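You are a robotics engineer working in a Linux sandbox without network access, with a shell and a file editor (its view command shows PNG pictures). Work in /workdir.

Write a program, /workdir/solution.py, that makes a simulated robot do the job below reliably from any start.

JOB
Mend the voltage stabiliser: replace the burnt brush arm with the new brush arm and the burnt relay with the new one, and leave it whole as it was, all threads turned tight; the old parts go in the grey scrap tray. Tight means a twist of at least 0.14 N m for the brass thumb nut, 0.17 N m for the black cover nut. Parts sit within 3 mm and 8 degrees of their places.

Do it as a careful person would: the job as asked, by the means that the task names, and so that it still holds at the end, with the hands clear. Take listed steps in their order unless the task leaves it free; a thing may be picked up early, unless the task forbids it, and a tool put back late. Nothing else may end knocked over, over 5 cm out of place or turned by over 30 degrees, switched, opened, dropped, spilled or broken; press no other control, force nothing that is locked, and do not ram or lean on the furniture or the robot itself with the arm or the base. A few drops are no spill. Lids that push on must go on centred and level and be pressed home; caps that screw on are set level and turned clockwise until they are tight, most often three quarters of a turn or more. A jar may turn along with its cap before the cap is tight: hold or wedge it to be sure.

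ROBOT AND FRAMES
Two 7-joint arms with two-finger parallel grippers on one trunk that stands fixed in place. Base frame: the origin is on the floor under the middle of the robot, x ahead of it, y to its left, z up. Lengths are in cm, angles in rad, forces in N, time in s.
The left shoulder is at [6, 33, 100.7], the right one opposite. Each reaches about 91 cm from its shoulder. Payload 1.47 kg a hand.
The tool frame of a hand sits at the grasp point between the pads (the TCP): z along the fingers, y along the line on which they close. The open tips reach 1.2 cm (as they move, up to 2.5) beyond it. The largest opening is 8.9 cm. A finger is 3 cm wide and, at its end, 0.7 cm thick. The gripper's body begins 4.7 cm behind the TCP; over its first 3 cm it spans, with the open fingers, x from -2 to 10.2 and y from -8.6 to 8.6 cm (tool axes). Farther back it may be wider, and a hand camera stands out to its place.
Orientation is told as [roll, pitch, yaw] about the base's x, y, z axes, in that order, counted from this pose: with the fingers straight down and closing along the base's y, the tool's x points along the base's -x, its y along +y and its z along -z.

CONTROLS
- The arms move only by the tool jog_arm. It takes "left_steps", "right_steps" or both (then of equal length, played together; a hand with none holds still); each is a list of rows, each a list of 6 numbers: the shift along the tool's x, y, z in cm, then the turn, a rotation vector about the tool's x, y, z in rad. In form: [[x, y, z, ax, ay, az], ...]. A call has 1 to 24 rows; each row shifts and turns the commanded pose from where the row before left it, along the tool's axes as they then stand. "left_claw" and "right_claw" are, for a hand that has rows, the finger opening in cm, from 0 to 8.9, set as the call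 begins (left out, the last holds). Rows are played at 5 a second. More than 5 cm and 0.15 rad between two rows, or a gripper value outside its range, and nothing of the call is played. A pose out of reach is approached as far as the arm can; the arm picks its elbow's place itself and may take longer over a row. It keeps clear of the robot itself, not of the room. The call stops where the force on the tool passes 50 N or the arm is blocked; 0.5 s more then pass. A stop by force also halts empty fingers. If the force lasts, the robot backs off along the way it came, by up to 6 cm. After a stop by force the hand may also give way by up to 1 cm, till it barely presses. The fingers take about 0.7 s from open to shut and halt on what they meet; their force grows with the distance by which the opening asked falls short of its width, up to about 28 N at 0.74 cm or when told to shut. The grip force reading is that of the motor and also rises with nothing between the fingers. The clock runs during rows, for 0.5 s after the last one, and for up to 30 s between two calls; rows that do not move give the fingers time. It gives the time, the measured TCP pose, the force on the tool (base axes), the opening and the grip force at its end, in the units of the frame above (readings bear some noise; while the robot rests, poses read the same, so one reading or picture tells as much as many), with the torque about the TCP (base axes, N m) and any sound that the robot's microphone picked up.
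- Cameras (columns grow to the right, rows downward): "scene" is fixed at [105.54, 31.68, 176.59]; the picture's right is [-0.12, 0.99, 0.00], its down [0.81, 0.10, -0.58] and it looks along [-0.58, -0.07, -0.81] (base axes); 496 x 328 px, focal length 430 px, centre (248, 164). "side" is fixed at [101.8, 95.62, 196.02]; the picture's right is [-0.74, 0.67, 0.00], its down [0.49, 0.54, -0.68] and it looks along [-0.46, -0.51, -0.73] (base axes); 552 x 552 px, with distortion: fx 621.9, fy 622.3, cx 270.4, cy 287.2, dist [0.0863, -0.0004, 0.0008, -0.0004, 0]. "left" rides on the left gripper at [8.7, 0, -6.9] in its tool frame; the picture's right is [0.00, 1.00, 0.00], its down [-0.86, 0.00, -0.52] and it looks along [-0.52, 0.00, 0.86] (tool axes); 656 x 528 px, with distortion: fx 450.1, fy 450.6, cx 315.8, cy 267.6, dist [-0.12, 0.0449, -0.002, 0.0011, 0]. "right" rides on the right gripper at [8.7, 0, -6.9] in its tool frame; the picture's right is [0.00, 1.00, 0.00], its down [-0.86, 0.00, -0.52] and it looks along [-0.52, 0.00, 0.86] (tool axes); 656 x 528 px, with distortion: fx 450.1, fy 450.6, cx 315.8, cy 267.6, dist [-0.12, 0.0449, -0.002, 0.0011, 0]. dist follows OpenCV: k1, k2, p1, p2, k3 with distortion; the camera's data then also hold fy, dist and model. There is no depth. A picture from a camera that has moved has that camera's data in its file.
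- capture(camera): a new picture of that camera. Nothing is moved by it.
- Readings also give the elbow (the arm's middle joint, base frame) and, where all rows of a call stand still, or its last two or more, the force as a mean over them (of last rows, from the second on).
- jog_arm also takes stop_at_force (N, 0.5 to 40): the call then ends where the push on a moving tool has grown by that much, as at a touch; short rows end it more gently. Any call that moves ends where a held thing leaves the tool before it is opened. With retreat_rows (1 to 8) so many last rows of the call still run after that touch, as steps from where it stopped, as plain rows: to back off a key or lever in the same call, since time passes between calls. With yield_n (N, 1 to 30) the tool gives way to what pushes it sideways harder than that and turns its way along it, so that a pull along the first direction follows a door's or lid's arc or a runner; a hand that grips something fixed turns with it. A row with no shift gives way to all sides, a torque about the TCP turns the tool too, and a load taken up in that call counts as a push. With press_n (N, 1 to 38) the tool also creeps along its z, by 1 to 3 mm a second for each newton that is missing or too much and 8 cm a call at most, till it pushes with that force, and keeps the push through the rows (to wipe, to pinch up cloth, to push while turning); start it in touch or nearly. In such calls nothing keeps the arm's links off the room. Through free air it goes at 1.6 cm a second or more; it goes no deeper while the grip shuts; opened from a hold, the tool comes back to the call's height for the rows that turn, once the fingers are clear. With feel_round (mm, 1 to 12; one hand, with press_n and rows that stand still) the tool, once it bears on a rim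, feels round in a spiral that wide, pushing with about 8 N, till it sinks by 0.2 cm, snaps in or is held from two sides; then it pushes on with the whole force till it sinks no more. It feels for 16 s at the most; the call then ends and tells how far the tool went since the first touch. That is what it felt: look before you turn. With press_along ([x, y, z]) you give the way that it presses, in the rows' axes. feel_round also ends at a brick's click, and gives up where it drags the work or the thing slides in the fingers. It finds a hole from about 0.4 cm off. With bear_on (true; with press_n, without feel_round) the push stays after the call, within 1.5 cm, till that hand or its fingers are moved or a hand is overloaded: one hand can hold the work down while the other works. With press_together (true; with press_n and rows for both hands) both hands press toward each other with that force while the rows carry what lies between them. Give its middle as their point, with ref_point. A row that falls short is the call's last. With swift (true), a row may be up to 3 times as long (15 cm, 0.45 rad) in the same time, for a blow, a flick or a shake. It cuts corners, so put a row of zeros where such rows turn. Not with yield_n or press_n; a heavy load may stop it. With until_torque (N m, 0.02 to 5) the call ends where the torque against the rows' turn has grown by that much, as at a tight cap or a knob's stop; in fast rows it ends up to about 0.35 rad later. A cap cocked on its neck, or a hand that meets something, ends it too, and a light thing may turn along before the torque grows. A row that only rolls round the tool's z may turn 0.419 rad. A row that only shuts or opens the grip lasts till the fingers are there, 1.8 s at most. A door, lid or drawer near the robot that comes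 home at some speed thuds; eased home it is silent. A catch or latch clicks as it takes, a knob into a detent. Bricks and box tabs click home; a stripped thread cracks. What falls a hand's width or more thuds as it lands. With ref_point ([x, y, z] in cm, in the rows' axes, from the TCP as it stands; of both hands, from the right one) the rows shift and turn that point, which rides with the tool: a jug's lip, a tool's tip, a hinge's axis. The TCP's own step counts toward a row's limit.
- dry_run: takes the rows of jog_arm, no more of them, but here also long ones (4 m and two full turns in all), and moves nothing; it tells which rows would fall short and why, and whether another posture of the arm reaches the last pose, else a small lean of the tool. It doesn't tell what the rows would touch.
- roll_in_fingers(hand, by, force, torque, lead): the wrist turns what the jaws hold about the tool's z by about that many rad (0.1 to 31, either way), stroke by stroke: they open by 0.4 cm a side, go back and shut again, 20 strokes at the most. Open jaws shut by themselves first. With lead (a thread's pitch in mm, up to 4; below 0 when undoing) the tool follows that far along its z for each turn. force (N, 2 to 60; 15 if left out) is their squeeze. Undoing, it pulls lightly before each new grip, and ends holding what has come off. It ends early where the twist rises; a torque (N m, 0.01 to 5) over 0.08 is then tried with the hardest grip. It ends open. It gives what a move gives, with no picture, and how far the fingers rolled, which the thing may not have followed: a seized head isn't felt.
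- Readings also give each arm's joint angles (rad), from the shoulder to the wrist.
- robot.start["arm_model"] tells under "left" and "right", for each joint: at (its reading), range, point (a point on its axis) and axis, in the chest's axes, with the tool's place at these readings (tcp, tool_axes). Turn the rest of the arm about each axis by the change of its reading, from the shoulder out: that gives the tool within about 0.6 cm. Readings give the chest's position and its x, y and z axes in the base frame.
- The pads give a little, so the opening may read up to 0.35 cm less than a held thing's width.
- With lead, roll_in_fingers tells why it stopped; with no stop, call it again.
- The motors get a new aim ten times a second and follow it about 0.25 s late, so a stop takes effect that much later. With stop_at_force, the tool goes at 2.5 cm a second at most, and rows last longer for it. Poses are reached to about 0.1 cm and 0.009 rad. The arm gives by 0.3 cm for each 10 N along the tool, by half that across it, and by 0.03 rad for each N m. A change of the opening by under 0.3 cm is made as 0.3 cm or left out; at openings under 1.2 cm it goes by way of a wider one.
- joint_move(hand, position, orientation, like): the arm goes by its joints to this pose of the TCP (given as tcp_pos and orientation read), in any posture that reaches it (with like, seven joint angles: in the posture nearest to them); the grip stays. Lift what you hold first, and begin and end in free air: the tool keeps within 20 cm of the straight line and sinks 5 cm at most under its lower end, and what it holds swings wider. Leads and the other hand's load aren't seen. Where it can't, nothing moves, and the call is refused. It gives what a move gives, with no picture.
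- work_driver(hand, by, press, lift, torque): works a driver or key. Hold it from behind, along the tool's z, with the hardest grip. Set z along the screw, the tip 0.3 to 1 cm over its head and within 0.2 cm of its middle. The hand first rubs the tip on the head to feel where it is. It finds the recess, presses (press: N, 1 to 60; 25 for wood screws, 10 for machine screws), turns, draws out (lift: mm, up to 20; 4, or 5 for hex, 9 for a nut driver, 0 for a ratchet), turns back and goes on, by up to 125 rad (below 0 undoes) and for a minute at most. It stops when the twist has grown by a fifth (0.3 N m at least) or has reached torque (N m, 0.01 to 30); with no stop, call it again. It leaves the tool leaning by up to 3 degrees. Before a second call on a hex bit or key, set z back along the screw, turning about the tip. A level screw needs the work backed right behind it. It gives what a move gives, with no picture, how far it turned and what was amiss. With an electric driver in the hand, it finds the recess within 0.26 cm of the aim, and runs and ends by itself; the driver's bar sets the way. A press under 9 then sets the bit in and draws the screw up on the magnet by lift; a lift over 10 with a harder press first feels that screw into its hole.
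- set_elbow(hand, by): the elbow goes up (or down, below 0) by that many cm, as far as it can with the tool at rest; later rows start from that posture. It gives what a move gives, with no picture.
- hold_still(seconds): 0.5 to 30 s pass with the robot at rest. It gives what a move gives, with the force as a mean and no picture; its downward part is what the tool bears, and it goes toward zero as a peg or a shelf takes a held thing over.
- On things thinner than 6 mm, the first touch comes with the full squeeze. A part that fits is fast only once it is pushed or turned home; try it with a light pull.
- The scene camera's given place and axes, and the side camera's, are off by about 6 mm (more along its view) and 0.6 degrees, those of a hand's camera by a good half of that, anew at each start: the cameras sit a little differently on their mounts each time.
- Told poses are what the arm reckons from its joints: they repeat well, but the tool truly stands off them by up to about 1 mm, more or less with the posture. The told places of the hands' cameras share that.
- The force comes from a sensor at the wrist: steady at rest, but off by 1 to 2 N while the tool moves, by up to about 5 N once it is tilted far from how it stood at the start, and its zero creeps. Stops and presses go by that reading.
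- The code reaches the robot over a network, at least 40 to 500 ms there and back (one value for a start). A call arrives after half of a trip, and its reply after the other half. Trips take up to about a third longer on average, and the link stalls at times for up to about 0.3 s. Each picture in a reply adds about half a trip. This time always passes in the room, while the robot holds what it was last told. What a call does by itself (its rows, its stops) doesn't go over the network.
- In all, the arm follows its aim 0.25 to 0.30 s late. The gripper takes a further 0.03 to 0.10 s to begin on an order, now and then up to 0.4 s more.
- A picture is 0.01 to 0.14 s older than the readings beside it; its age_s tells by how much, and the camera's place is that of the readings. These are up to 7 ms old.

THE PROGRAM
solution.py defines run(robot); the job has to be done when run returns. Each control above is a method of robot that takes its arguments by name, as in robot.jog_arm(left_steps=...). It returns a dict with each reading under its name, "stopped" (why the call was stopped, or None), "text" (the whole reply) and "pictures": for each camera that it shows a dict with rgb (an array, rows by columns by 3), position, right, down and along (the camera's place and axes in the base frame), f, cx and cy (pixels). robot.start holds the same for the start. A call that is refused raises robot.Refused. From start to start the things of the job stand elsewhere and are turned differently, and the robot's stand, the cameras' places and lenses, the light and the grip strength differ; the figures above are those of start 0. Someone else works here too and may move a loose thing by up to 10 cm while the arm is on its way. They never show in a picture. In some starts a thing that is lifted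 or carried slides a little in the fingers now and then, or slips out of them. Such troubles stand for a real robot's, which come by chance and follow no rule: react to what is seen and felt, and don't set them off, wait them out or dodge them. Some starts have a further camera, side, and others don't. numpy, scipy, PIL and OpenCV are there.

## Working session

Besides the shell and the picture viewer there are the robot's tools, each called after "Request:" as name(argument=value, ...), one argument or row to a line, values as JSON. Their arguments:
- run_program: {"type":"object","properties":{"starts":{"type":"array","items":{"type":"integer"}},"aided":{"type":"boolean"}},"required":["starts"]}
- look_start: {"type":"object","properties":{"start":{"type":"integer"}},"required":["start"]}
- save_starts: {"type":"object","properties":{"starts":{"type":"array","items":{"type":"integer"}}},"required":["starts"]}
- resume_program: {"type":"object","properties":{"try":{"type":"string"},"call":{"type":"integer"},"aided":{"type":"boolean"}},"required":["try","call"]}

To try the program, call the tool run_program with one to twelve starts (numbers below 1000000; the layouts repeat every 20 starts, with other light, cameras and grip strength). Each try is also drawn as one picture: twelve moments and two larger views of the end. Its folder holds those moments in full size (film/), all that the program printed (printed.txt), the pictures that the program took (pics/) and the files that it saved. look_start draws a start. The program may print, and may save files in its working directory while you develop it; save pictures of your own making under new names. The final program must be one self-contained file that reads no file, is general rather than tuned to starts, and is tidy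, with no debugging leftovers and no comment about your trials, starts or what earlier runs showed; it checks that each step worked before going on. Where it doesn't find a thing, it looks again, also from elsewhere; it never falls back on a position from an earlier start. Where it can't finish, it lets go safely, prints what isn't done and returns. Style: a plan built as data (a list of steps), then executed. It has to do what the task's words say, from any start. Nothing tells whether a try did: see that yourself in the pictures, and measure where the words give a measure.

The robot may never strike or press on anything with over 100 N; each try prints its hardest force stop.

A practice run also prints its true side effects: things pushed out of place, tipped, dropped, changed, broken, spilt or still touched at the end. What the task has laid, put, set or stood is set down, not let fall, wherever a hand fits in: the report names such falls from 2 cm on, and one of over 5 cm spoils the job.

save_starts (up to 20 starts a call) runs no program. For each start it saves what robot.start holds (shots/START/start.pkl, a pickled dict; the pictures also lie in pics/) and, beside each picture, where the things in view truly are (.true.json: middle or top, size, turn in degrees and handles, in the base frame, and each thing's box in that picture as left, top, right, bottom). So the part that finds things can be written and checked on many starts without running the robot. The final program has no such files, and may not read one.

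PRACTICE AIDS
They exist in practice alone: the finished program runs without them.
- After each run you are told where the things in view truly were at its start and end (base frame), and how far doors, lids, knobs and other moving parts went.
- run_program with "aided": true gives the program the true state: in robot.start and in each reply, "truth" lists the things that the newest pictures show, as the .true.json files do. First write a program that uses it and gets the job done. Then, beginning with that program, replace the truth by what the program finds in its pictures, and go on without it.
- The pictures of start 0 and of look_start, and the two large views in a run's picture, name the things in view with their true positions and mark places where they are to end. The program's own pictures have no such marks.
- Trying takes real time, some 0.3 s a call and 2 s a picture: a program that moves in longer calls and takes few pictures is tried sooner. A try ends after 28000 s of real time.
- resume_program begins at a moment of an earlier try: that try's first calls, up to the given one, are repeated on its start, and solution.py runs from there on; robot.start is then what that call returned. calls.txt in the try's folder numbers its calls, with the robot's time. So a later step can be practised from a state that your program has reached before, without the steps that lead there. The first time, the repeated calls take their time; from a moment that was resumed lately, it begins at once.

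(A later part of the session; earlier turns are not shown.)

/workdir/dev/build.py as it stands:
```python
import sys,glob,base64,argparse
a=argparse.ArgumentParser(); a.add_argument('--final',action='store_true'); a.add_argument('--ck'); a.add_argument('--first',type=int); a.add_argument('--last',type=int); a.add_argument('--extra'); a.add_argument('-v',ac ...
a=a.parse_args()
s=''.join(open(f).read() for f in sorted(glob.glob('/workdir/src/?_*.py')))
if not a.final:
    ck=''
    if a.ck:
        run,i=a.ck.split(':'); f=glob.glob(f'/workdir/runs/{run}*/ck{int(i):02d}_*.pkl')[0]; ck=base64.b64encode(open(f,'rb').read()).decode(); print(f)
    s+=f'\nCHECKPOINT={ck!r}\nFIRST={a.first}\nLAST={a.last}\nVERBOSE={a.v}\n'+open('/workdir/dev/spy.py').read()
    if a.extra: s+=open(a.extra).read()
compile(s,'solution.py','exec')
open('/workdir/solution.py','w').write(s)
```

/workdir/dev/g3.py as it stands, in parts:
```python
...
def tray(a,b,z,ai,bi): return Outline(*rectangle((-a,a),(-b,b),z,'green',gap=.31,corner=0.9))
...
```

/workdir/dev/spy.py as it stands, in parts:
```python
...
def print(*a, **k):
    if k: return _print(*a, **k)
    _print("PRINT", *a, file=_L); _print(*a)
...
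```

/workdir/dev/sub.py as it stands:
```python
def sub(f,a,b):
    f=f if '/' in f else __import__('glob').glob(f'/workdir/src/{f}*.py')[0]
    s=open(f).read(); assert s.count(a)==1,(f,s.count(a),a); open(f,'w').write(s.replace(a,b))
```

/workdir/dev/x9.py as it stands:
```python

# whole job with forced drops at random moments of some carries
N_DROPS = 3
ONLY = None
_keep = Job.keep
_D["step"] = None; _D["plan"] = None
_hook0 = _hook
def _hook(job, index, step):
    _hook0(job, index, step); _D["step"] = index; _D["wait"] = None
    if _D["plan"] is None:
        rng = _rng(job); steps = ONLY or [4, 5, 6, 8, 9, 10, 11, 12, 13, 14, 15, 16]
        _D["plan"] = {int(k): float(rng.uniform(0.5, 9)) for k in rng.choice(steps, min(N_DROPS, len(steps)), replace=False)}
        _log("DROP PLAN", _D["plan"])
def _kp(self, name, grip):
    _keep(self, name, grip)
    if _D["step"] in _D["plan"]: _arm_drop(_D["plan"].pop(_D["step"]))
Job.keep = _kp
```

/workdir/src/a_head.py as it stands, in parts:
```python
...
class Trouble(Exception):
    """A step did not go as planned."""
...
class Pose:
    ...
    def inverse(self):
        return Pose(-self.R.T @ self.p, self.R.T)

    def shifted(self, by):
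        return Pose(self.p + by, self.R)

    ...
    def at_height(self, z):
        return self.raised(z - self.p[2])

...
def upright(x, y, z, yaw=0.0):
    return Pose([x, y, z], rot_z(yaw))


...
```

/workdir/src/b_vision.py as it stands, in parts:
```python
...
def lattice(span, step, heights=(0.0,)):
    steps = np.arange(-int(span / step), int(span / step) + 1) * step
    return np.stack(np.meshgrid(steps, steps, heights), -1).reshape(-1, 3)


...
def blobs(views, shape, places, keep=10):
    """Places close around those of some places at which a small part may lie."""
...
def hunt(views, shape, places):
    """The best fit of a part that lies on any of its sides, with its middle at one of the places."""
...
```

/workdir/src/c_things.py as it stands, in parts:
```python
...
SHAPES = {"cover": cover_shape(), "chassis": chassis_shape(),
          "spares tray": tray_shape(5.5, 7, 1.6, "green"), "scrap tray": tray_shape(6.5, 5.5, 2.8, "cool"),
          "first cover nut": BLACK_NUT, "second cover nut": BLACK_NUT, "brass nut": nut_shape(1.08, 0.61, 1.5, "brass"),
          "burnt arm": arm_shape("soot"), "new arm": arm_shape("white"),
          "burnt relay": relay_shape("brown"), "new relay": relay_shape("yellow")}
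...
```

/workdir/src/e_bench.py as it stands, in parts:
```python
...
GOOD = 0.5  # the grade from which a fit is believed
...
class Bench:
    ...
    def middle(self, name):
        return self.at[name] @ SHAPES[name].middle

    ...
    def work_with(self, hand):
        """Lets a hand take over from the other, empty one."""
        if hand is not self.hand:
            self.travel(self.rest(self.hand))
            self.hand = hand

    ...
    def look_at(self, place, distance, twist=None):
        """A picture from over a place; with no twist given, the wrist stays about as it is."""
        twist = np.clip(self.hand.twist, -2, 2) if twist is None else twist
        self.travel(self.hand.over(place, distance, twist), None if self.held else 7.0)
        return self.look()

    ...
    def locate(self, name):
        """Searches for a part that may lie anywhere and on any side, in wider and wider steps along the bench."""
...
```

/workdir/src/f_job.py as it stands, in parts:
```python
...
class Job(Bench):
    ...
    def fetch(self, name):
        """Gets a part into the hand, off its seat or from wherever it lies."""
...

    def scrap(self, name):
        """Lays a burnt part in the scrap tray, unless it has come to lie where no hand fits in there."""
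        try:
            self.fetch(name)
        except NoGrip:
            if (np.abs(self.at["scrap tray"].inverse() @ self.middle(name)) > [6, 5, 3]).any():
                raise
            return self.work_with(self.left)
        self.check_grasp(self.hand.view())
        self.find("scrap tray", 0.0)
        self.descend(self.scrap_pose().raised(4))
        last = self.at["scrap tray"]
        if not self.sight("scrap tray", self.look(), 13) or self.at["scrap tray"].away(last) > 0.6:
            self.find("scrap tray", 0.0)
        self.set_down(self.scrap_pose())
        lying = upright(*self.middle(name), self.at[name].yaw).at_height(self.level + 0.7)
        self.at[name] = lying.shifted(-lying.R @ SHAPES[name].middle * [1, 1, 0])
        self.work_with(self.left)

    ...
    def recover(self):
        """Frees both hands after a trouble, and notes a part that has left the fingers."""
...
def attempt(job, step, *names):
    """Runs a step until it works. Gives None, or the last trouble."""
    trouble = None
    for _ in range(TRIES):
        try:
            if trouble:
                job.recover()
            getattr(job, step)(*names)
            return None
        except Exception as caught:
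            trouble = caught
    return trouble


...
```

View /workdir/pics/m.png

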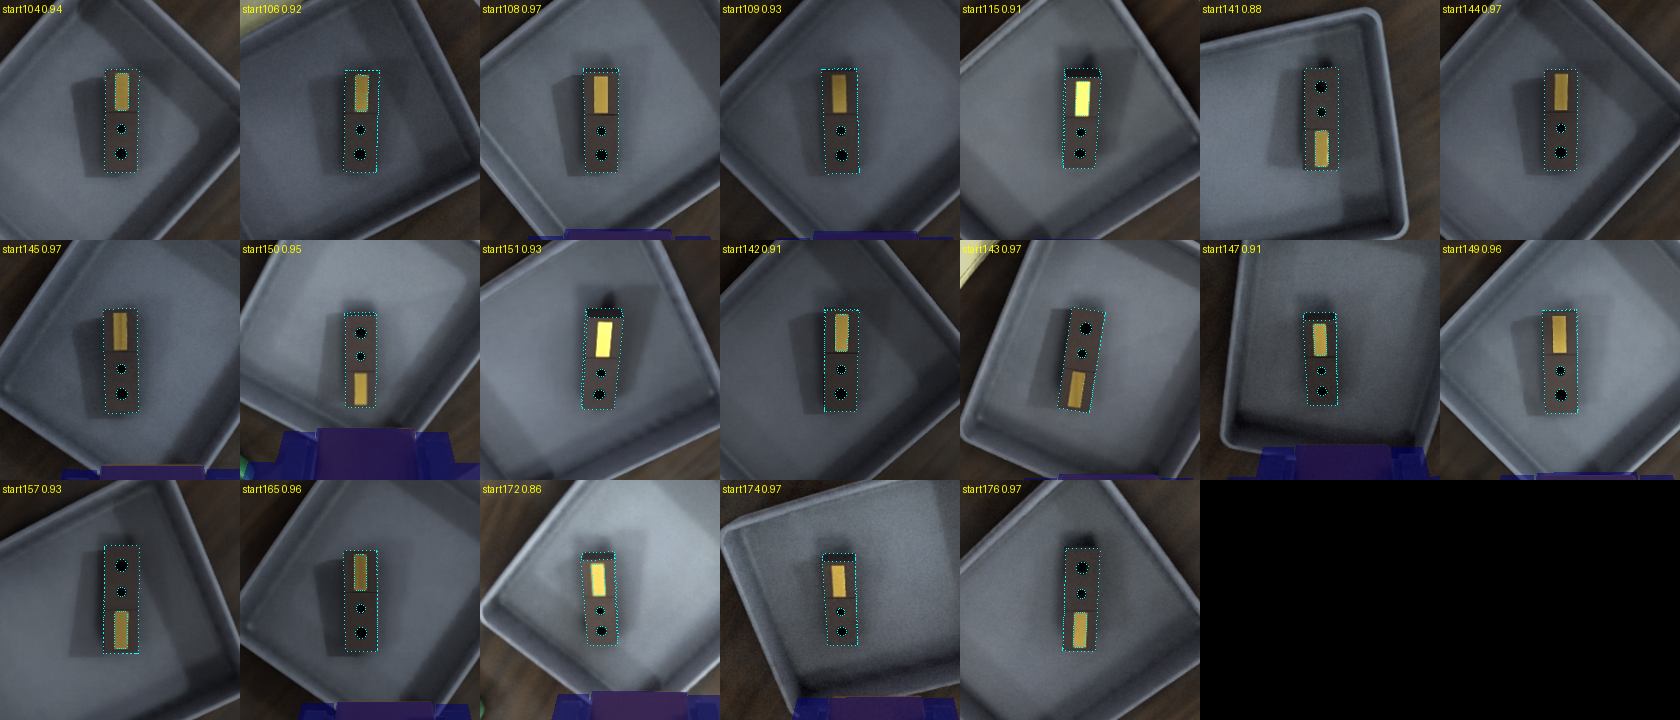

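```bash
cd /workdir && python - <<'E'
import sys; sys.path.insert(0,'dev')
from sub import sub
sub('f_job','''    def scrap(self, name):
        """Lays a burnt part in the scrap tray, unless it has come to lie where no hand fits in there."""
        try:
            self.fetch(name)
        except NoGrip:
            if (np.abs(self.at["scrap tray"].inverse() @ self.middle(name)) > [6, 5, 3]).any():
                raise
            return self.work_with(self.left)
''','''    def in_scrap_tray(self, name):
        return (np.abs(self.at["scrap tray"].inverse() @ self.middle(name)) < [6, 5, 3.5]).all()

    def check_scrapped(self, name):
        """Looks whether a part that has been let go lies in the scrap tray."""
        shape, floor = SHAPES[name], self.at["scrap tray"] @ lattice(5, 0.4, (1.0, 1.4, 2.4))
        views = [self.look_at(self.middle(name), 14)]
        pose, grade = hunt(views, shape, blobs(views, shape, floor, 4))
        if grade >= GOOD:
            self.at[name] = pose
        if grade < GOOD or not self.in_scrap_tray(name):
            self.locate(name)
        if not self.in_scrap_tray(name):
            raise Trouble(f"the {name} has not stayed in the scrap tray")

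    def scrap(self, name):
        """Lays a burnt part in the scrap tray, unless it has come to lie where no hand fits in there."""
        try:
            self.fetch(name)
        except NoGrip:
            if not self.in_scrap_tray(name):
                raise
            return self.work_with(self.left)
''')
sub('f_job','''        lying = upright(*self.middle(name), self.at[name].yaw).at_height(self.level + 0.7)
        self.at[name] = lying.shifted(-lying.R @ SHAPES[name].middle * [1, 1, 0])
''','''        self.check_scrapped(name)
''')
sub('f_job','''            if trouble:
                job.recover()
''','''            if trouble:
                print(f"Trying again, because {trouble}.")
                job.recover()
''')
E
cat dev/x7.py dev/x9.py > /tmp/x.py; python dev/build.py --extra /tmp/x.py; cat dev/drops.py | head -30
```

```text
import sys,glob,re,numpy as np
TN={'brass nut':'brass thumb nut','burnt arm':'burnt brush arm','new arm':'new brush arm','burnt relay':'burnt relay','new relay':'new relay','first cover nut':'black cover nut','second cover nut':'black cover nut','cover':'red steel cover'}
for f in sorted(glob.glob(f'/workdir/runs/{sys.argv[1]}*/log.txt')):
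    L=open(f).read().split('\n'); box=None; n=0
    for i,l in enumerate(L):
        if l.startswith('  #'): n=int(l.split()[0][1:])
        if 'TRUE voltage stabiliser' in l: box=list(map(float,l.split()[-5:]))
        if l.startswith('FORCED DROP'):
            name=l[12:]; t=None; tr=[]; m=[]
            for k in L[i+3:]:
                if 'TRUE '+TN[name] in k and t is None: t=list(map(float,k.split()[-5:]))
                if k.startswith('TROUBLE') and 'slipped' not in k: tr.append(' '.join(k.split('@')[0].split()[-4:]))
                if k.startswith(('CASE END','FORCED','STEP')): break
            s='not seen'
            if t:
                a=np.radians(box[3]); d=np.array(t[:2])-box[:2]; x,y=d@[np.cos(a),np.sin(a)],d@[-np.sin(a),np.cos(a)]
                s=f"({x:5.1f},{y:5.1f},{t[2]-76:4.1f}) yaw{(t[3]-box[3]+180)%360-180:5.0f} tilt{t[4]:4.0f}"
            print(f[-11:-8],n,f'{name:11}',s,'OK' if k.endswith('OK') or k.startswith('STEP') else 'FAIL',tr[:1])
```

Request:
run_program(
  starts=[301,302,303,305,307,310,312,314,315,316],
  aided=true,
)

```text
start 301: the program ran to its end; ended at 1368 s after 809 calls; force stops 0; side effects: none; picture: runs/041_start301/film.png
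truly, at the start (base frame, cm): voltage stabiliser middle [62.2, 39.0, 81.1], turned -134.0 degrees; new brush arm middle [59.8, 5.3, 77.6], turned -90.0 degrees; red steel cover middle [62.2, 39.0, 82.4], turned -134.0 degrees; new relay middle [65.8, 5.5, 78.9], turned -90.0 degrees; black cover nut middle [60.2, 31.2, 85.8], turned -134.0 degrees; black cover nut middle [64.2, 46.8, 85.8], turned -134.0 degrees; scrap top [68.7, -13.1, 76.4], turned -114.0 degrees; green spares tray middle [62.8, 5.5, 76.8], turned -90.0 degrees; grey scrap tray middle [68.7, -13.1, 77.4], turned -114.0 degrees
truly, at the end (base frame, cm): voltage stabiliser middle [62.0, 39.0, 81.1], turned -135.0 degrees; new brush arm middle [63.1, 39.5, 81.8], turned -135.0 degrees; red steel cover middle [62.1, 39.0, 82.4], turned -136.0 degrees; new relay middle [58.1, 36.2, 80.5], turned -135.0 degrees; black cover nut middle [59.8, 31.3, 85.8], turned -176.0 degrees; black cover nut middle [64.2, 46.8, 85.8], turned 174.0 degrees; burnt brush arm middle [68.0, -16.3, 77.0], turned 144.0 degrees; burnt relay middle [68.4, -10.6, 77.4], turned 54.0 degrees; scrap top [68.8, -13.2, 76.4], turned -114.0 degrees
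truly, parts that move: nipper handle turns from 0 (shut) to 30 (open) degrees: 29.8 at the start, 29.8 to 29.8 on the way, 29.8 at the end; iron temperature wheel turns from -125 (shut) to 125 (open) degrees: 25 at the start, 25 to 25 on the way, 25 at the end; tweezer leaf turns from 0 (shut) to 3 (open) degrees: 3.2 at the start, 3.2 to 3.2 on the way, 3.2 at the end
drop cover 190
T#192 the part slipped from the fingers
Trying again, because the part slipped from the fingers.
drop burnt relay 462
T#464 the part slipped from the fingers
Trying again, because the part slipped from the fingers.
drop new relay 523
T#525 the part slipped from the fingers
Trying again, because the part slipped from the fingers.
calls 809 time 1367.7

start 302: the program ran to its end; ended at 1547 s after 858 calls; force stops 0; side effects: none; picture: runs/041_start302/film.png
truly, at the start (base frame, cm): voltage stabiliser middle [51.7, 10.1, 81.1], turned -20.0 degrees; new brush arm middle [50.2, -11.5, 77.6], turned -83.0 degrees; red steel cover middle [51.7, 10.1, 82.4], turned -20.0 degrees; new relay middle [56.1, -10.7, 78.9], turned -83.0 degrees; black cover nut middle [59.7, 11.5, 85.8], turned -20.0 degrees; black cover nut middle [43.8, 8.7, 85.8], turned -20.0 degrees; scrap top [56.7, -27.1, 76.4], turned -97.0 degrees; green spares tray middle [53.1, -11.0, 76.8], turned -83.0 degrees; grey scrap tray middle [56.7, -27.1, 77.4], turned -97.0 degrees
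truly, at the end (base frame, cm): voltage stabiliser middle [51.7, 10.2, 81.1], turned -20.0 degrees; new brush arm middle [50.8, 10.9, 81.8], turned -20.0 degrees; red steel cover middle [51.7, 10.2, 82.4], turned -20.0 degrees; new relay middle [56.0, 7.8, 80.6], turned -20.0 degrees; black cover nut middle [59.7, 11.6, 85.8], turned 57.0 degrees; black cover nut middle [43.8, 8.8, 85.8], turned 23.0 degrees; burnt brush arm middle [56.8, -25.9, 77.0], turned -50.0 degrees; burnt relay middle [56.3, -29.4, 78.4], turned 130.0 degrees; scrap top [56.7, -27.1, 76.4], turned -97.0 degrees
truly, parts that move: iron temperature wheel turns from -125 (shut) to 125 (open) degrees: 25 at the start, 25 to 25 on the way, 25 at the end; nipper handle turns from 0 (shut) to 30 (open) degrees: 29.8 at the start, 29.8 to 29.8 on the way, 29.8 at the end; tweezer leaf turns from 0 (shut) to 3 (open) degrees: 3.2 at the start, 3.2 to 3.2 on the way, 3.2 at the end
drop second cover nut 169
T#171 the part slipped from the fingers
Trying again, because the part slipped from the fingers.
drop brass nut 367
T#369 the part slipped from the fingers
Trying again, because the part slipped from the fingers.
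T#581 the cover is no longer where it was
Trying again, because the cover is no longer where it was.
drop second cover nut 707
T#709 the part slipped from the fingers
Trying again, because the part slipped from the fingers.
calls 858 time 1546.9

start 303: the program ran to its end; ended at 1542 s after 830 calls; force stops 0; side effects: none; picture: runs/041_start303/film.png
truly, at the start (base frame, cm): voltage stabiliser middle [51.3, 30.6, 81.1], turned -104.0 degrees; new brush arm middle [51.3, -3.2, 77.6], turned -72.0 degrees; red steel cover middle [51.3, 30.6, 82.4], turned -104.0 degrees; new relay middle [57.0, -1.2, 78.9], turned -72.0 degrees; black cover nut middle [53.5, 22.9, 85.8], turned -104.0 degrees; black cover nut middle [49.1, 38.4, 85.8], turned -104.0 degrees; scrap top [59.5, -19.5, 76.4], turned -70.0 degrees; green spares tray middle [54.1, -2.1, 76.8], turned -72.0 degrees
truly, at the end (base frame, cm): voltage stabiliser middle [51.2, 30.7, 81.1], turned -104.0 degrees; new brush arm middle [51.9, 31.6, 81.8], turned -104.0 degrees; red steel cover middle [51.1, 30.7, 82.4], turned -104.0 degrees; new relay middle [49.3, 26.2, 80.6], turned -105.0 degrees; black cover nut middle [53.4, 22.9, 85.8], turned -70.0 degrees; black cover nut middle [49.0, 38.4, 85.8], turned -61.0 degrees; burnt brush arm middle [60.4, -18.7, 77.0], turned 135.0 degrees; burnt relay middle [59.8, -22.1, 78.4], turned 135.0 degrees; scrap top [59.5, -19.5, 76.4], turned -70.0 degrees
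truly, parts that move: iron temperature wheel turns from -125 (shut) to 125 (open) degrees: 25 at the start, 25 to 25 on the way, 25 at the end; nipper handle turns from 0 (shut) to 30 (open) degrees: 29.8 at the start, 29.8 to 29.8 on the way, 29.8 at the end; tweezer leaf turns from 0 (shut) to 3 (open) degrees: 3.2 at the start, 3.2 to 3.2 on the way, 3.2 at the end
drop second cover nut 173
T#175 the part slipped from the fingers
Trying again, because the part slipped from the fingers.
drop brass nut 292
T#294 the part slipped from the fingers
Trying again, because the part slipped from the fingers.
drop brass nut 415
T#417 the part slipped from the fingers
Trying again, because the part slipped from the fingers.
T#633 the part slipped from the fingers
Trying again, because the part slipped from the fingers.
calls 830 time 1541.5

start 305: the program ran to its end; ended at 1733 s after 804 calls; force stops 0; side effects: none; picture: runs/041_start305/film.png
truly, at the start (base frame, cm): voltage stabiliser middle [62.5, 21.3, 81.1], turned -94.0 degrees; new brush arm middle [62.2, -10.0, 77.6], turned -107.0 degrees; red steel cover middle [62.5, 21.3, 82.4], turned -94.0 degrees; new relay middle [68.0, -11.6, 78.9], turned -106.0 degrees; black cover nut middle [66.1, 14.1, 85.8], turned -94.0 degrees; black cover nut middle [59.0, 28.6, 85.8], turned -94.0 degrees; scrap top [65.3, -30.9, 76.4], turned -81.0 degrees
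truly, at the end (base frame, cm): voltage stabiliser middle [62.5, 21.3, 81.1], turned -94.0 degrees; new brush arm middle [62.9, 22.4, 81.8], turned -94.0 degrees; red steel cover middle [62.5, 21.4, 82.4], turned -94.0 degrees; new relay middle [61.4, 16.6, 80.5], turned -95.0 degrees; black cover nut middle [66.0, 14.1, 85.8], turned 165.0 degrees; black cover nut middle [59.0, 28.6, 85.8], turned -126.0 degrees; burnt brush arm middle [68.0, -29.5, 77.0], turned -38.0 degrees; burnt relay middle [63.0, -28.8, 77.4], turned -151.0 degrees; scrap top [65.3, -30.9, 76.4], turned -81.0 degrees
truly, parts that move: nipper handle turns from 0 (shut) to 30 (open) degrees: 29.8 at the start, 29.8 to 29.8 on the way, 29.8 at the end; iron temperature wheel turns from -125 (shut) to 125 (open) degrees: 25 at the start, 25 to 25 on the way, 25 at the end; tweezer leaf turns from 0 (shut) to 3 (open) degrees: 3.2 at the start, 3.2 to 3.2 on the way, 3.2 at the end
drop cover 194
T#196 the part slipped from the fingers
Trying again, because the part slipped from the fingers.
drop brass nut 294
T#296 the part slipped from the fingers
Trying again, because the part slipped from the fingers.
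drop cover 587
T#589 the part slipped from the fingers
Trying again, because the part slipped from the fingers.
T#640 the first cover nut is no longer where it was
Trying again, because the first cover nut is no longer where it was.
calls 804 time 1732.5

start 307: the program ran to its end; ended at 1990 s after 951 calls; force stops 0; side effects: none; picture: runs/041_start307/film.png
truly, at the start (base frame, cm): voltage stabiliser middle [56.5, 15.9, 81.1], turned -91.0 degrees; new brush arm middle [58.5, -3.9, 77.6], turned -96.0 degrees; red steel cover middle [56.5, 15.9, 82.4], turned -91.0 degrees; new relay middle [64.5, -4.5, 78.9], turned -96.0 degrees; black cover nut middle [60.3, 8.8, 85.8], turned -91.0 degrees; black cover nut middle [52.6, 23.0, 85.8], turned -91.0 degrees; scrap top [49.1, -23.1, 76.4], turned -65.0 degrees; grey scrap tray middle [49.1, -23.1, 77.4], turned -65.0 degrees; green spares tray middle [61.5, -4.1, 76.8], turned -96.0 degrees
truly, at the end (base frame, cm): voltage stabiliser middle [56.4, 15.8, 81.1], turned -91.0 degrees; new brush arm middle [56.9, 16.9, 81.8], turned -91.0 degrees; red steel cover middle [56.5, 15.8, 82.4], turned -91.0 degrees; new relay middle [55.5, 11.1, 80.5], turned -91.0 degrees; black cover nut middle [60.3, 8.8, 85.8], turned -19.0 degrees; black cover nut middle [52.5, 22.9, 85.8], turned -43.0 degrees; burnt brush arm middle [49.5, -21.8, 77.0], turned -53.0 degrees; burnt relay middle [46.8, -23.1, 78.4], turned 127.0 degrees; scrap top [49.1, -23.1, 76.4], turned -65.0 degrees
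truly, parts that move: iron temperature wheel turns from -125 (shut) to 125 (open) degrees: 25 at the start, 25 to 25 on the way, 25 at the end; nipper handle turns from 0 (shut) to 30 (open) degrees: 29.8 at the start, 29.8 to 29.8 on the way, 29.8 at the end; tweezer leaf turns from 0 (shut) to 3 (open) degrees: 3.2 at the start, 3.2 to 3.2 on the way, 3.2 at the end; bench outlet switch turns from -12 (shut) to 12 (open) degrees: -12 at the start, -12 to -12 on the way, -12 at the end
drop cover 191
T#193 the part slipped from the fingers
Trying again, because the part slipped from the fingers.
drop new arm 339
T#341 the part slipped from the fingers
Trying again, because the part slipped from the fingers.
drop brass nut 537
T#539 the part slipped from the fingers
Trying again, because the part slipped from the fingers.
T#865 the second cover nut is no longer where it was
Trying again, because the second cover nut is no longer where it was.
calls 951 time 1989.4

start 310: the program ran to its end; ended at 404 s after 203 calls; force stops 0; side effects: none; picture: runs/041_start310/film.png
truly, at the start (base frame, cm): voltage stabiliser middle [56.3, 23.2, 81.1], turned -112.0 degrees; new brush arm middle [60.7, 1.6, 77.6], turned -87.0 degrees; red steel cover middle [56.3, 23.2, 82.4], turned -112.0 degrees; new relay middle [66.7, 2.1, 78.9], turned -87.0 degrees; black cover nut middle [57.3, 15.2, 85.8], turned -112.0 degrees; black cover nut middle [55.2, 31.2, 85.8], turned -112.0 degrees; scrap top [59.9, -15.3, 76.4], turned -74.0 degrees; green spares tray middle [63.7, 2.0, 76.8], turned -87.0 degrees; grey scrap tray middle [59.9, -15.3, 77.4], turned -74.0 degrees
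truly, at the end (base frame, cm): voltage stabiliser middle [54.9, 19.8, 81.1], turned -121.0 degrees; new brush arm middle [60.7, 1.6, 77.6], turned -87.0 degrees; red steel cover middle [54.9, 19.8, 82.4], turned -121.0 degrees; new relay middle [66.7, 2.1, 78.9], turned -87.0 degrees; black cover nut middle [54.7, 11.8, 85.8], turned -107.0 degrees; black cover nut middle [64.5, 68.8, 77.1], turned 80.0 degrees; scrap top [59.9, -15.3, 76.4], turned -74.0 degrees
truly, parts that move: nipper handle turns from 0 (shut) to 30 (open) degrees: 29.8 at the start, 29.8 to 29.8 on the way, 29.8 at the end
drop first cover nut 100
T#102 the part slipped from the fingers
Trying again, because the part slipped from the fingers.
T#127 the fingers did not close on the first cover nut
Trying again, because the fingers did not close on the first cover nut.
T#138 the fingers did not close on the first cover nut
Trying again, because the fingers did not close on the first cover nut.
T#165 the first cover nut is caught
Trying again, because the first cover nut is caught.
T#168 the part slipped from the fingers
Trying again, because the part slipped from the fingers.
T#192 the first cover nut is caught
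GAVE UP 4 ('take_off', 'first cover nut') the first cover nut is caught
T#198 the part slipped from the fingers
Trying again, because the part slipped from the fingers.
calls 203 time 403.6

start 312: the program ran to its end; ended at 890 s after 470 calls; force stops 0; side effects: none; picture: runs/041_start312/film.png
truly, at the start (base frame, cm): voltage stabiliser middle [46.2, 22.1, 81.1], turned -93.0 degrees; new brush arm middle [53.7, -10.0, 77.6], turned -99.0 degrees; red steel cover middle [46.2, 22.1, 82.4], turned -93.0 degrees; new relay middle [59.7, -10.8, 78.9], turned -99.0 degrees; black cover nut middle [49.7, 14.9, 85.8], turned -93.0 degrees; black cover nut middle [42.6, 29.3, 85.8], turned -93.0 degrees; scrap top [45.6, -26.5, 76.4], turned -99.0 degrees; green spares tray middle [56.7, -10.3, 76.8], turned -99.0 degrees; grey scrap tray middle [45.6, -26.5, 77.4], turned -99.0 degrees; soldering iron cord middle [72.1, 23.5, 76.7]
truly, at the end (base frame, cm): voltage stabiliser middle [46.1, 22.1, 81.1], turned -93.0 degrees; new brush arm middle [48.4, 15.7, 77.8], turned -86.0 degrees; red steel cover middle [48.0, 48.9, 81.6], turned -93.0 degrees; new relay middle [59.7, -10.8, 78.9], turned -99.0 degrees; brass thumb nut middle [41.0, -5.0, 76.7], turned -54.0 degrees; black cover nut middle [53.0, 4.9, 76.8], turned -49.0 degrees; black cover nut middle [41.0, 5.0, 76.8], turned -111.0 degrees; burnt brush arm middle [44.9, -24.3, 77.0], turned -56.0 degrees; burnt relay middle [45.1, 17.3, 80.6], turned -93.0 degrees; scrap top [45.6, -26.5, 76.4], turned -99.0 degrees; grey scrap tray middle [45.6, -26.5, 77.4], turned -99.0 degrees
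truly, parts that move: iron temperature wheel turns from -125 (shut) to 125 (open) degrees: 25 at the start, 25 to 25 on the way, 25 at the end; nipper handle turns from 0 (shut) to 30 (open) degrees: 29.8 at the start, 29.8 to 29.8 on the way, 29.8 at the end; tweezer leaf turns from 0 (shut) to 3 (open) degrees: 3.2 at the start, 3.2 to 3.2 on the way, 3.2 at the end
drop first cover nut 101
T#103 the part slipped from the fingers
Trying again, because the part slipped from the fingers.
drop new arm 335
T#337 the part slipped from the fingers
Trying again, because the part slipped from the fingers.
T#422 there is no way to grip the new arm
Trying again, because there is no way to grip the new arm.
T#436 there is no way to grip the new arm
Trying again, because there is no way to grip the new arm.
T#446 there is no way to grip the new arm
Trying again, because there is no way to grip the new arm.
T#456 there is no way to grip the new arm
Trying again, because there is no way to grip the new arm.
T#466 there is no way to grip the new arm
GAVE UP 10 ('put_on', 'new arm') there is no way to grip the new arm
calls 470 time 889.9

start 314: the program ran to its end; ended at 1395 s after 792 calls; force stops 0; side effects: none; picture: runs/041_start314/film.png
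truly, at the start (base frame, cm): voltage stabiliser middle [55.0, 25.0, 81.1], turned -78.0 degrees; new brush arm middle [48.9, -4.1, 77.6], turned -97.0 degrees; red steel cover middle [55.0, 25.0, 82.4], turned -78.0 degrees; new relay middle [54.9, -4.7, 78.9], turned -97.0 degrees; black cover nut middle [60.4, 19.0, 85.8], turned -78.0 degrees; black cover nut middle [49.6, 31.0, 85.8], turned -78.0 degrees; scrap top [49.3, -24.0, 76.4], turned -128.0 degrees; green spares tray middle [51.9, -4.3, 76.8], turned -97.0 degrees
truly, at the end (base frame, cm): voltage stabiliser middle [55.0, 25.0, 81.1], turned -78.0 degrees; new brush arm middle [55.2, 26.1, 81.8], turned -78.0 degrees; red steel cover middle [55.0, 25.0, 82.4], turned -78.0 degrees; new relay middle [55.2, 20.1, 80.5], turned -78.0 degrees; black cover nut middle [61.0, 20.5, 86.1], turned -109.0 degrees; black cover nut middle [49.6, 31.0, 85.8], turned -24.0 degrees; burnt brush arm middle [50.5, -22.3, 77.0], turned -53.0 degrees; burnt relay middle [46.5, -24.3, 78.4], turned -143.0 degrees; scrap top [49.3, -24.0, 76.4], turned -128.0 degrees
truly, parts that move: iron temperature wheel turns from -125 (shut) to 125 (open) degrees: 25 at the start, 25 to 25 on the way, 25 at the end; nipper handle turns from 0 (shut) to 30 (open) degrees: 29.8 at the start, 29.8 to 29.8 on the way, 29.8 at the end; tweezer leaf turns from 0 (shut) to 3 (open) degrees: 3.2 at the start, 3.2 to 3.2 on the way, 3.2 at the end
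drop brass nut 260
T#262 the part slipped from the fingers
Trying again, because the part slipped from the fingers.
drop brass nut 360
T#362 the part slipped from the fingers
Trying again, because the part slipped from the fingers.
drop second cover nut 703
T#705 the part slipped from the fingers
Trying again, because the part slipped from the fingers.
T#721 the second cover nut does not go over its stud
Trying again, because the second cover nut does not go over its stud.
T#761 the fingers met something on their way to the second cover nut
Trying again, because the fingers met something on their way to the second cover nut.
T#770 the fingers met something on their way to the second cover nut
Trying again, because the fingers met something on their way to the second cover nut.
T#779 the fingers met something on their way to the second cover nut
Trying again, because the fingers met something on their way to the second cover nut.
T#788 the fingers met something on their way to the second cover nut
GAVE UP 16 ('screw_on', 'second cover nut') the fingers met something on their way to the second cover nut
calls 792 time 1394.7

start 315: the program ran to its end; ended at 1549 s after 892 calls; force stops 0; side effects: vs relay old on the floor; vs relay old was dropped, not set down; picture: runs/041_start315/film.png
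truly, at the start (base frame, cm): voltage stabiliser middle [46.1, 20.1, 81.1], turned -95.0 degrees; new brush arm middle [57.8, 1.9, 77.6], turned -95.0 degrees; red steel cover middle [46.1, 20.1, 82.4], turned -95.0 degrees; new relay middle [63.8, 1.5, 78.9], turned -95.0 degrees; black cover nut middle [49.5, 12.7, 85.8], turned -95.0 degrees; black cover nut middle [42.8, 27.4, 85.8], turned -95.0 degrees; scrap top [54.4, -15.4, 76.4], turned -97.0 degrees; green spares tray middle [60.8, 1.8, 76.8], turned -95.0 degrees; grey scrap tray middle [54.4, -15.4, 77.4], turned -97.0 degrees
truly, at the end (base frame, cm): voltage stabiliser middle [46.0, 20.0, 81.1], turned -94.0 degrees; new brush arm middle [46.6, 21.0, 81.8], turned -94.0 degrees; red steel cover middle [46.1, 20.0, 82.4], turned -94.0 degrees; new relay middle [44.9, 15.3, 80.6], turned -95.0 degrees; black cover nut middle [49.5, 12.7, 85.8], turned -69.0 degrees; black cover nut middle [42.6, 27.3, 85.8], turned -117.0 degrees; burnt brush arm middle [53.9, -17.7, 77.0], turned -45.0 degrees; scrap top [54.4, -15.4, 76.4], turned -97.0 degrees
truly, parts that move: bench outlet switch turns from -12 (shut) to 12 (open) degrees: -12 at the start, -12 to -12 on the way, -12 at the end; nipper handle turns from 0 (shut) to 30 (open) degrees: 29.8 at the start, 29.8 to 29.8 on the way, 29.8 at the end
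drop cover 193
T#195 the part slipped from the fingers
Trying again, because the part slipped from the fingers.
drop new arm 343
T#345 the part slipped from the fingers
Trying again, because the part slipped from the fingers.
drop burnt relay 493
T#495 the part slipped from the fingers
Trying again, because the part slipped from the fingers.
calls 892 time 1549.2

start 316: the program ran to its end; ended at 1216 s after 641 calls; force stops 0; side effects: none; picture: runs/041_start316/film.png
truly, at the start (base frame, cm): voltage stabiliser middle [56.5, 20.0, 81.1], turned -113.0 degrees; new brush arm middle [58.2, 1.1, 77.6], turned -103.0 degrees; red steel cover middle [56.5, 20.0, 82.4], turned -113.0 degrees; new relay middle [64.0, -0.2, 78.9], turned -103.0 degrees; black cover nut middle [57.4, 12.0, 85.8], turned -113.0 degrees; black cover nut middle [55.6, 28.0, 85.8], turned -113.0 degrees; scrap top [50.6, -17.4, 76.4], turned -97.0 degrees; grey scrap tray middle [50.6, -17.4, 77.4], turned -97.0 degrees; green spares tray middle [61.1, 0.5, 76.8], turned -103.0 degrees; white solvent dish middle [74.0, -24.0, 77.7], turned -90.0 degrees; steel parts dish middle [82.0, -13.0, 77.0], turned -90.0 degrees; soldering iron cord middle [77.1, 33.5, 76.7]
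truly, at the end (base frame, cm): voltage stabiliser middle [56.5, 20.0, 81.1], turned -113.0 degrees; new brush arm middle [57.2, 20.8, 81.8], turned -114.0 degrees; red steel cover middle [51.1, 46.9, 81.6], turned -85.0 degrees; new relay middle [42.1, 19.9, 78.0], turned -20.0 degrees; brass thumb nut middle [57.9, 22.2, 83.3], turned 147.0 degrees; black cover nut middle [42.7, 27.8, 76.8], turned -69.0 degrees; black cover nut middle [45.0, 5.9, 76.8], turned -106.0 degrees; burnt brush arm middle [50.6, -19.5, 77.0], turned 132.0 degrees; burnt relay middle [52.4, -15.6, 78.4], turned -139.0 degrees; scrap top [50.7, -17.4, 76.4], turned -97.0 degrees
truly, parts that move: iron temperature wheel turns from -125 (shut) to 125 (open) degrees: 25 at the start, 25 to 25 on the way, 25 at the end; nipper handle turns from 0 (shut) to 30 (open) degrees: 29.8 at the start, 29.8 to 29.8 on the way, 29.8 at the end
drop second cover nut 169
T#171 the part slipped from the fingers
Trying again, because the part slipped from the fingers.
drop burnt arm 309
T#311 the part slipped from the fingers
Trying again, because the part slipped from the fingers.
drop new arm 369
T#371 the part slipped from the fingers
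Trying again, because the part slipped from the fingers.
T#553 the burnt relay has not stayed in the scrap tray
Trying again, because the burnt relay has not stayed in the scrap tray.
T#578 the hand met something on its way down
Trying again, because the hand met something on its way down.
T#587 the hand met something on its way down
Trying again, because the hand met something on its way down.
T#594 the burnt relay found nothing to rest on
Trying again, because the burnt relay found nothing to rest on.
T#600 the burnt relay found nothing to rest on
Trying again, because the burnt relay found nothing to rest on.
T#606 the burnt relay found nothing to rest on
GAVE UP 12 ('scrap', 'burnt relay') the burnt relay found nothing to rest on
T#612 the burnt relay found nothing to rest on
Trying again, because the burnt relay found nothing to rest on.
T#618 the burnt relay found nothing to rest on
Trying again, because the burnt relay found nothing to rest on.
T#624 the burnt relay found nothing to rest on
Trying again, because the burnt relay found nothing to rest on.
T#630 the burnt relay found nothing to rest on
Trying again, because the burnt relay found nothing to rest on.
calls 641 time 1215.5
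```

```bash
cd /workdir && cat dev/lg.sh; python dev/drops.py 041; sh dev/lg.sh 041_start316 535 560 200
```

```text
#!/bin/sh
# lg.sh RUN FROM TO : compact log between call numbers
awk -v a=$2 -v b=$3 '/^  #[0-9]+ /{n=substr($1,2)+0} n>=a&&n<=b' /workdir/runs/$1*/log.txt | grep -v "capture" | sed 's/ q3,7=[-0-9.]*,/ q/; s/steps=//; s/stop_at_force/saf/; s/stopped in row [0-9]* ([a-z]* hand)://; s/; the commanded pose is now the measured one//; s/the force on the tool.*//; s/-> l /> /; s/  */ /g; s/ mount .*//; s/0,0,0,0,0,0.0/0/; s/,0,0,-\?0.0\]/]/' | cut -c1-${4:-200}
301 190 cover       (  0.0,  0.0, 6.4) yaw   -1 tilt   0 OK []
301 462 burnt relay ( 13.3, -6.7, 1.0) yaw -137 tilt  90 OK []
301 523 new relay   (  8.7, 14.1, 1.4) yaw   -7 tilt  90 OK []
302 169 second cover nut (  7.3,  0.1, 9.8) yaw  126 tilt 180 OK []
302 367 brass nut   ( -3.4,  3.7, 5.7) yaw -109 tilt   0 OK []
302 707 second cover nut ( 10.5, 13.8, 1.1) yaw  -59 tilt  90 OK []
303 173 second cover nut ( 14.1, 11.6, 0.8) yaw   50 tilt   0 OK []
303 292 brass nut   (-20.1,  0.3, 1.0) yaw    9 tilt  90 OK []
303 415 brass nut   (-14.2,  6.0, 0.7) yaw  -80 tilt   0 OK []
305 194 cover       not seen OK []
305 294 brass nut   ( -3.1,-11.8, 0.7) yaw  -65 tilt   0 OK []
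305 587 cover       ( -0.0,  0.1, 6.4) yaw    0 tilt   0 OK []
307 191 cover       (  0.1, -0.1, 6.4) yaw    0 tilt   0 OK []
307 339 new arm     ( -1.1,  0.5, 6.8) yaw    4 tilt  31 OK []
307 537 brass nut   ( -2.6,  0.4, 7.8) yaw  -75 tilt   0 OK []
310 100 first cover nut (-45.4, -9.5, 1.1) yaw -168 tilt  90 FAIL ['the first cover nut']
312 101 first cover nut ( -7.0, -3.9,10.3) yaw  157 tilt   0 OK []
312 335 new arm     (  6.3,  2.6, 1.8) yaw    7 tilt   9 FAIL ['grip the new arm']
314 260 brass nut   ( 15.3, -5.4, 0.7) yaw  -29 tilt   0 OK []
314 360 brass nut   ( 15.4, -5.4, 0.7) yaw  -18 tilt   0 OK []
314 703 second cover nut (  7.2,  4.4,11.4) yaw  -33 tilt  41 FAIL ['go over its stud']
315 193 cover       not seen OK []
315 343 new arm     ( -1.0,  0.3, 5.8) yaw   -3 tilt   1 OK []
315 493 burnt relay not seen OK []
316 169 second cover nut (  7.0,  4.0,10.3) yaw  130 tilt   0 OK []
316 309 burnt arm   ( -1.1,  0.4, 5.8) yaw   -1 tilt   1 OK []
316 369 new arm     ( 16.7,  8.7, 1.6) yaw   10 tilt   0 OK []
 #535 t1025.6 set_down>feel 6:[0.04,0,1.74,0,0,0.01] saf=4 > p[52.16,-15.59,81.16] F[0.1,0.3,-0.8] Tz0.0 w2.81 q0.096 
 #536 t1027.2 set_down>feel 15:[-0.06,0,1.72] saf=3.0 > p[52.21,-15.59,81.04] F[0.2,0.3,-0.1] Tz0.01 w2.81 q0.096 STOP 
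 #537 t1028.4 let_go>claw 1:[0] claw=3.8 > p[52.21,-15.59,81.04] F[0.07,0.46,-0.45] Tz0.0 w3.8 q0.096 
 #538 t1030.0 travel>move 4:[-0.01,0,-4.19] > p[52.19,-15.59,85.26] F[0.1,0.4,-0.6] Tz0.0 w3.8 q0.086 
 #539 t1031.6 look_at>travel 4:[0.02,-0.03,-7.85,0,0,-0.13] claw=7.0 > p[52.19,-15.52,93.13] F[0.0,0.3,-0.3] Tz0.0 w6.99 q0.19 
 TRUE burnt relay 52.1 -15.6 78.4 -139.0 0
 match burnt relay n9 (51.52,-15.09,76.15 y30.0 t0.0) -> (51.91,-15.36,76.40 y41.5 t1.1) mid[51.89, -15.33, 78.05] g0.28
 match burnt relay n8 (51.91,-15.36,76.40 y41.5 t1.1) -> (51.91,-15.36,76.40 y41.5 t1.1) mid[51.89, -15.33, 78.05] g0.28
 #541 t1034.0 look_at>travel 4:[0.1,0.04,-5.83,0,0,-0.09] claw=7.0 > p[52.28,-15.61,98.93] F[0.0,0.4,-0.4] Tz0.01 w6.99 q0.265 
 #543 t1038.4 look_at>travel 16:[-0.01,0.02,0.03,0,0,2.0] claw=7.0 > p[52.25,-15.65,98.9] F[-0.1,0.5,-0.2] Tz0.0 w6.99 q-1.665 
 #545 t1044.5 look_at>travel 24:[-0.04,0,0,0,0,-3.31] claw=7.0 > p[52.23,-15.68,98.96] F[0.1,0.5,-0.6] Tz0.0 w6.99 q1.513 
 #546 t1046.5 look_at>travel 6:[0,-0.01,0,0,0,-0.69] claw=7.0 > p[52.31,-15.63,98.95] F[-0.1,0.4,-0.3] Tz0.0 w6.99 q2.168 
 match scrap tray n5 (50.84,-17.33,75.90 y83.1 t0.0) -> (50.54,-17.30,75.90 y82.9 t0.0) mid[50.54, -17.3, 76.08] g0.99
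 match burnt relay n18 (62.97,-1.11,79.10 y80.0 t0.0) -> (63.53,-1.72,79.60 y-111.2 t97.7) mid[64.01, -0.16, 79.38] g0.63
 match burnt relay n8 (63.53,-1.72,79.60 y-111.2 t97.7) -> (63.53,-1.73,79.61 y69.0 t97.6) mid[64.01, -0.16, 79.39] g0.64
 #548 t1050.9 look_at>travel 9:[16.12,10.69,7.53,0,0,-0.3] claw=7.0 > p[64.08,-0.09,91.44] F[-0.1,0.4,-0.5] Tz0.0 w6.99 q2.161 
 #550 t1055.4 look_at>travel 16:[-0.02,0.06,0.04,0,0,2.0] claw=7.0 > p[64.07,-0.23,91.44] F[0.0,0.5,-0.4] Tz0.0 w6.99 q0.265 
 #552 t1059.8 look_at>travel 16:[0.02,-0.01,0.05,0,0,2.0] claw=7.0 > p[64.11,-0.25,91.48] F[0.2,0.5,-0.5] Tz0.01 w6.99 q-1.623 
 match burnt relay n8 (63.53,-1.73,79.61 y69.0 t97.6) -> (63.61,-1.50,79.45 y43.1 t92.3) mid[63.98, 0.11, 79.38] g0.45
 match burnt relay n18 (64.01,-0.16,77.24 y80.0 t0.0) -> (63.94,-0.10,77.53 y77.2 t0.3) mid[63.95, -0.09, 79.18] g0.83
 match burnt relay n8 (63.94,-0.10,77.53 y77.2 t0.3) -> (63.95,-0.10,77.53 y77.2 t0.3) mid[63.95, -0.09, 79.18] g0.84
TROUBLE the burnt relay has not stayed in the scrap tray @ _run_code><module>>run>attempt>scrap>check_scrapped
PRINT Trying again, because the burnt relay has not stayed in the scrap tray.
 #554 t1062.4 recover 3:[0] > p[64.11,-0.25,91.48] F[0.2,0.48,-0.55] Tz0.01 w6.99 q-1.623 
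 #555 t1064.6 recover>feel 7:[-0.02,0,-3.0] saf=15 > p[64.07,-0.21,94.51] F[0.1,0.3,-0.8] Tz0.01 w6.99 q-1.635 
 #556 t1066.0 look_at>travel 3:[0.04,0.06,4.31,0,0.01,-0.18] claw=7.0 > p[63.98,-0.19,90.13] F[0.0,0.6,-0.9] Tz0.01 w6.99 q-1.457 
 match burnt relay n5 (63.95,-0.09,77.53 y77.2 t0.0) -> (63.99,-0.07,77.53 y76.4 t0.0) mid[63.99, -0.07, 79.18] g0.91
 #558 t1068.9 descend>travel 4:[-0.04,-0.04,4.72,0.01,0,-0.34] claw=3.2 > p[64.05,-0.18,85.48] F[0.2,0.6,-0.6] Tz0.01 w3.19 q-1.107 
 #559 t1070.3 descend>feel 3:[0,0.04,1.16] saf=7 > p[64.0,-0.21,84.26] F[0.5,0.5,-0.2] Tz0.01 w3.19 q-1.103 
 match burnt relay n5 (63.99,-0.07,77.53 y76.4 t0.0) -> (63.95,-0.10,77.53 y76.7 t0.0) mid[63.95, -0.1, 79.18] g0.97
```

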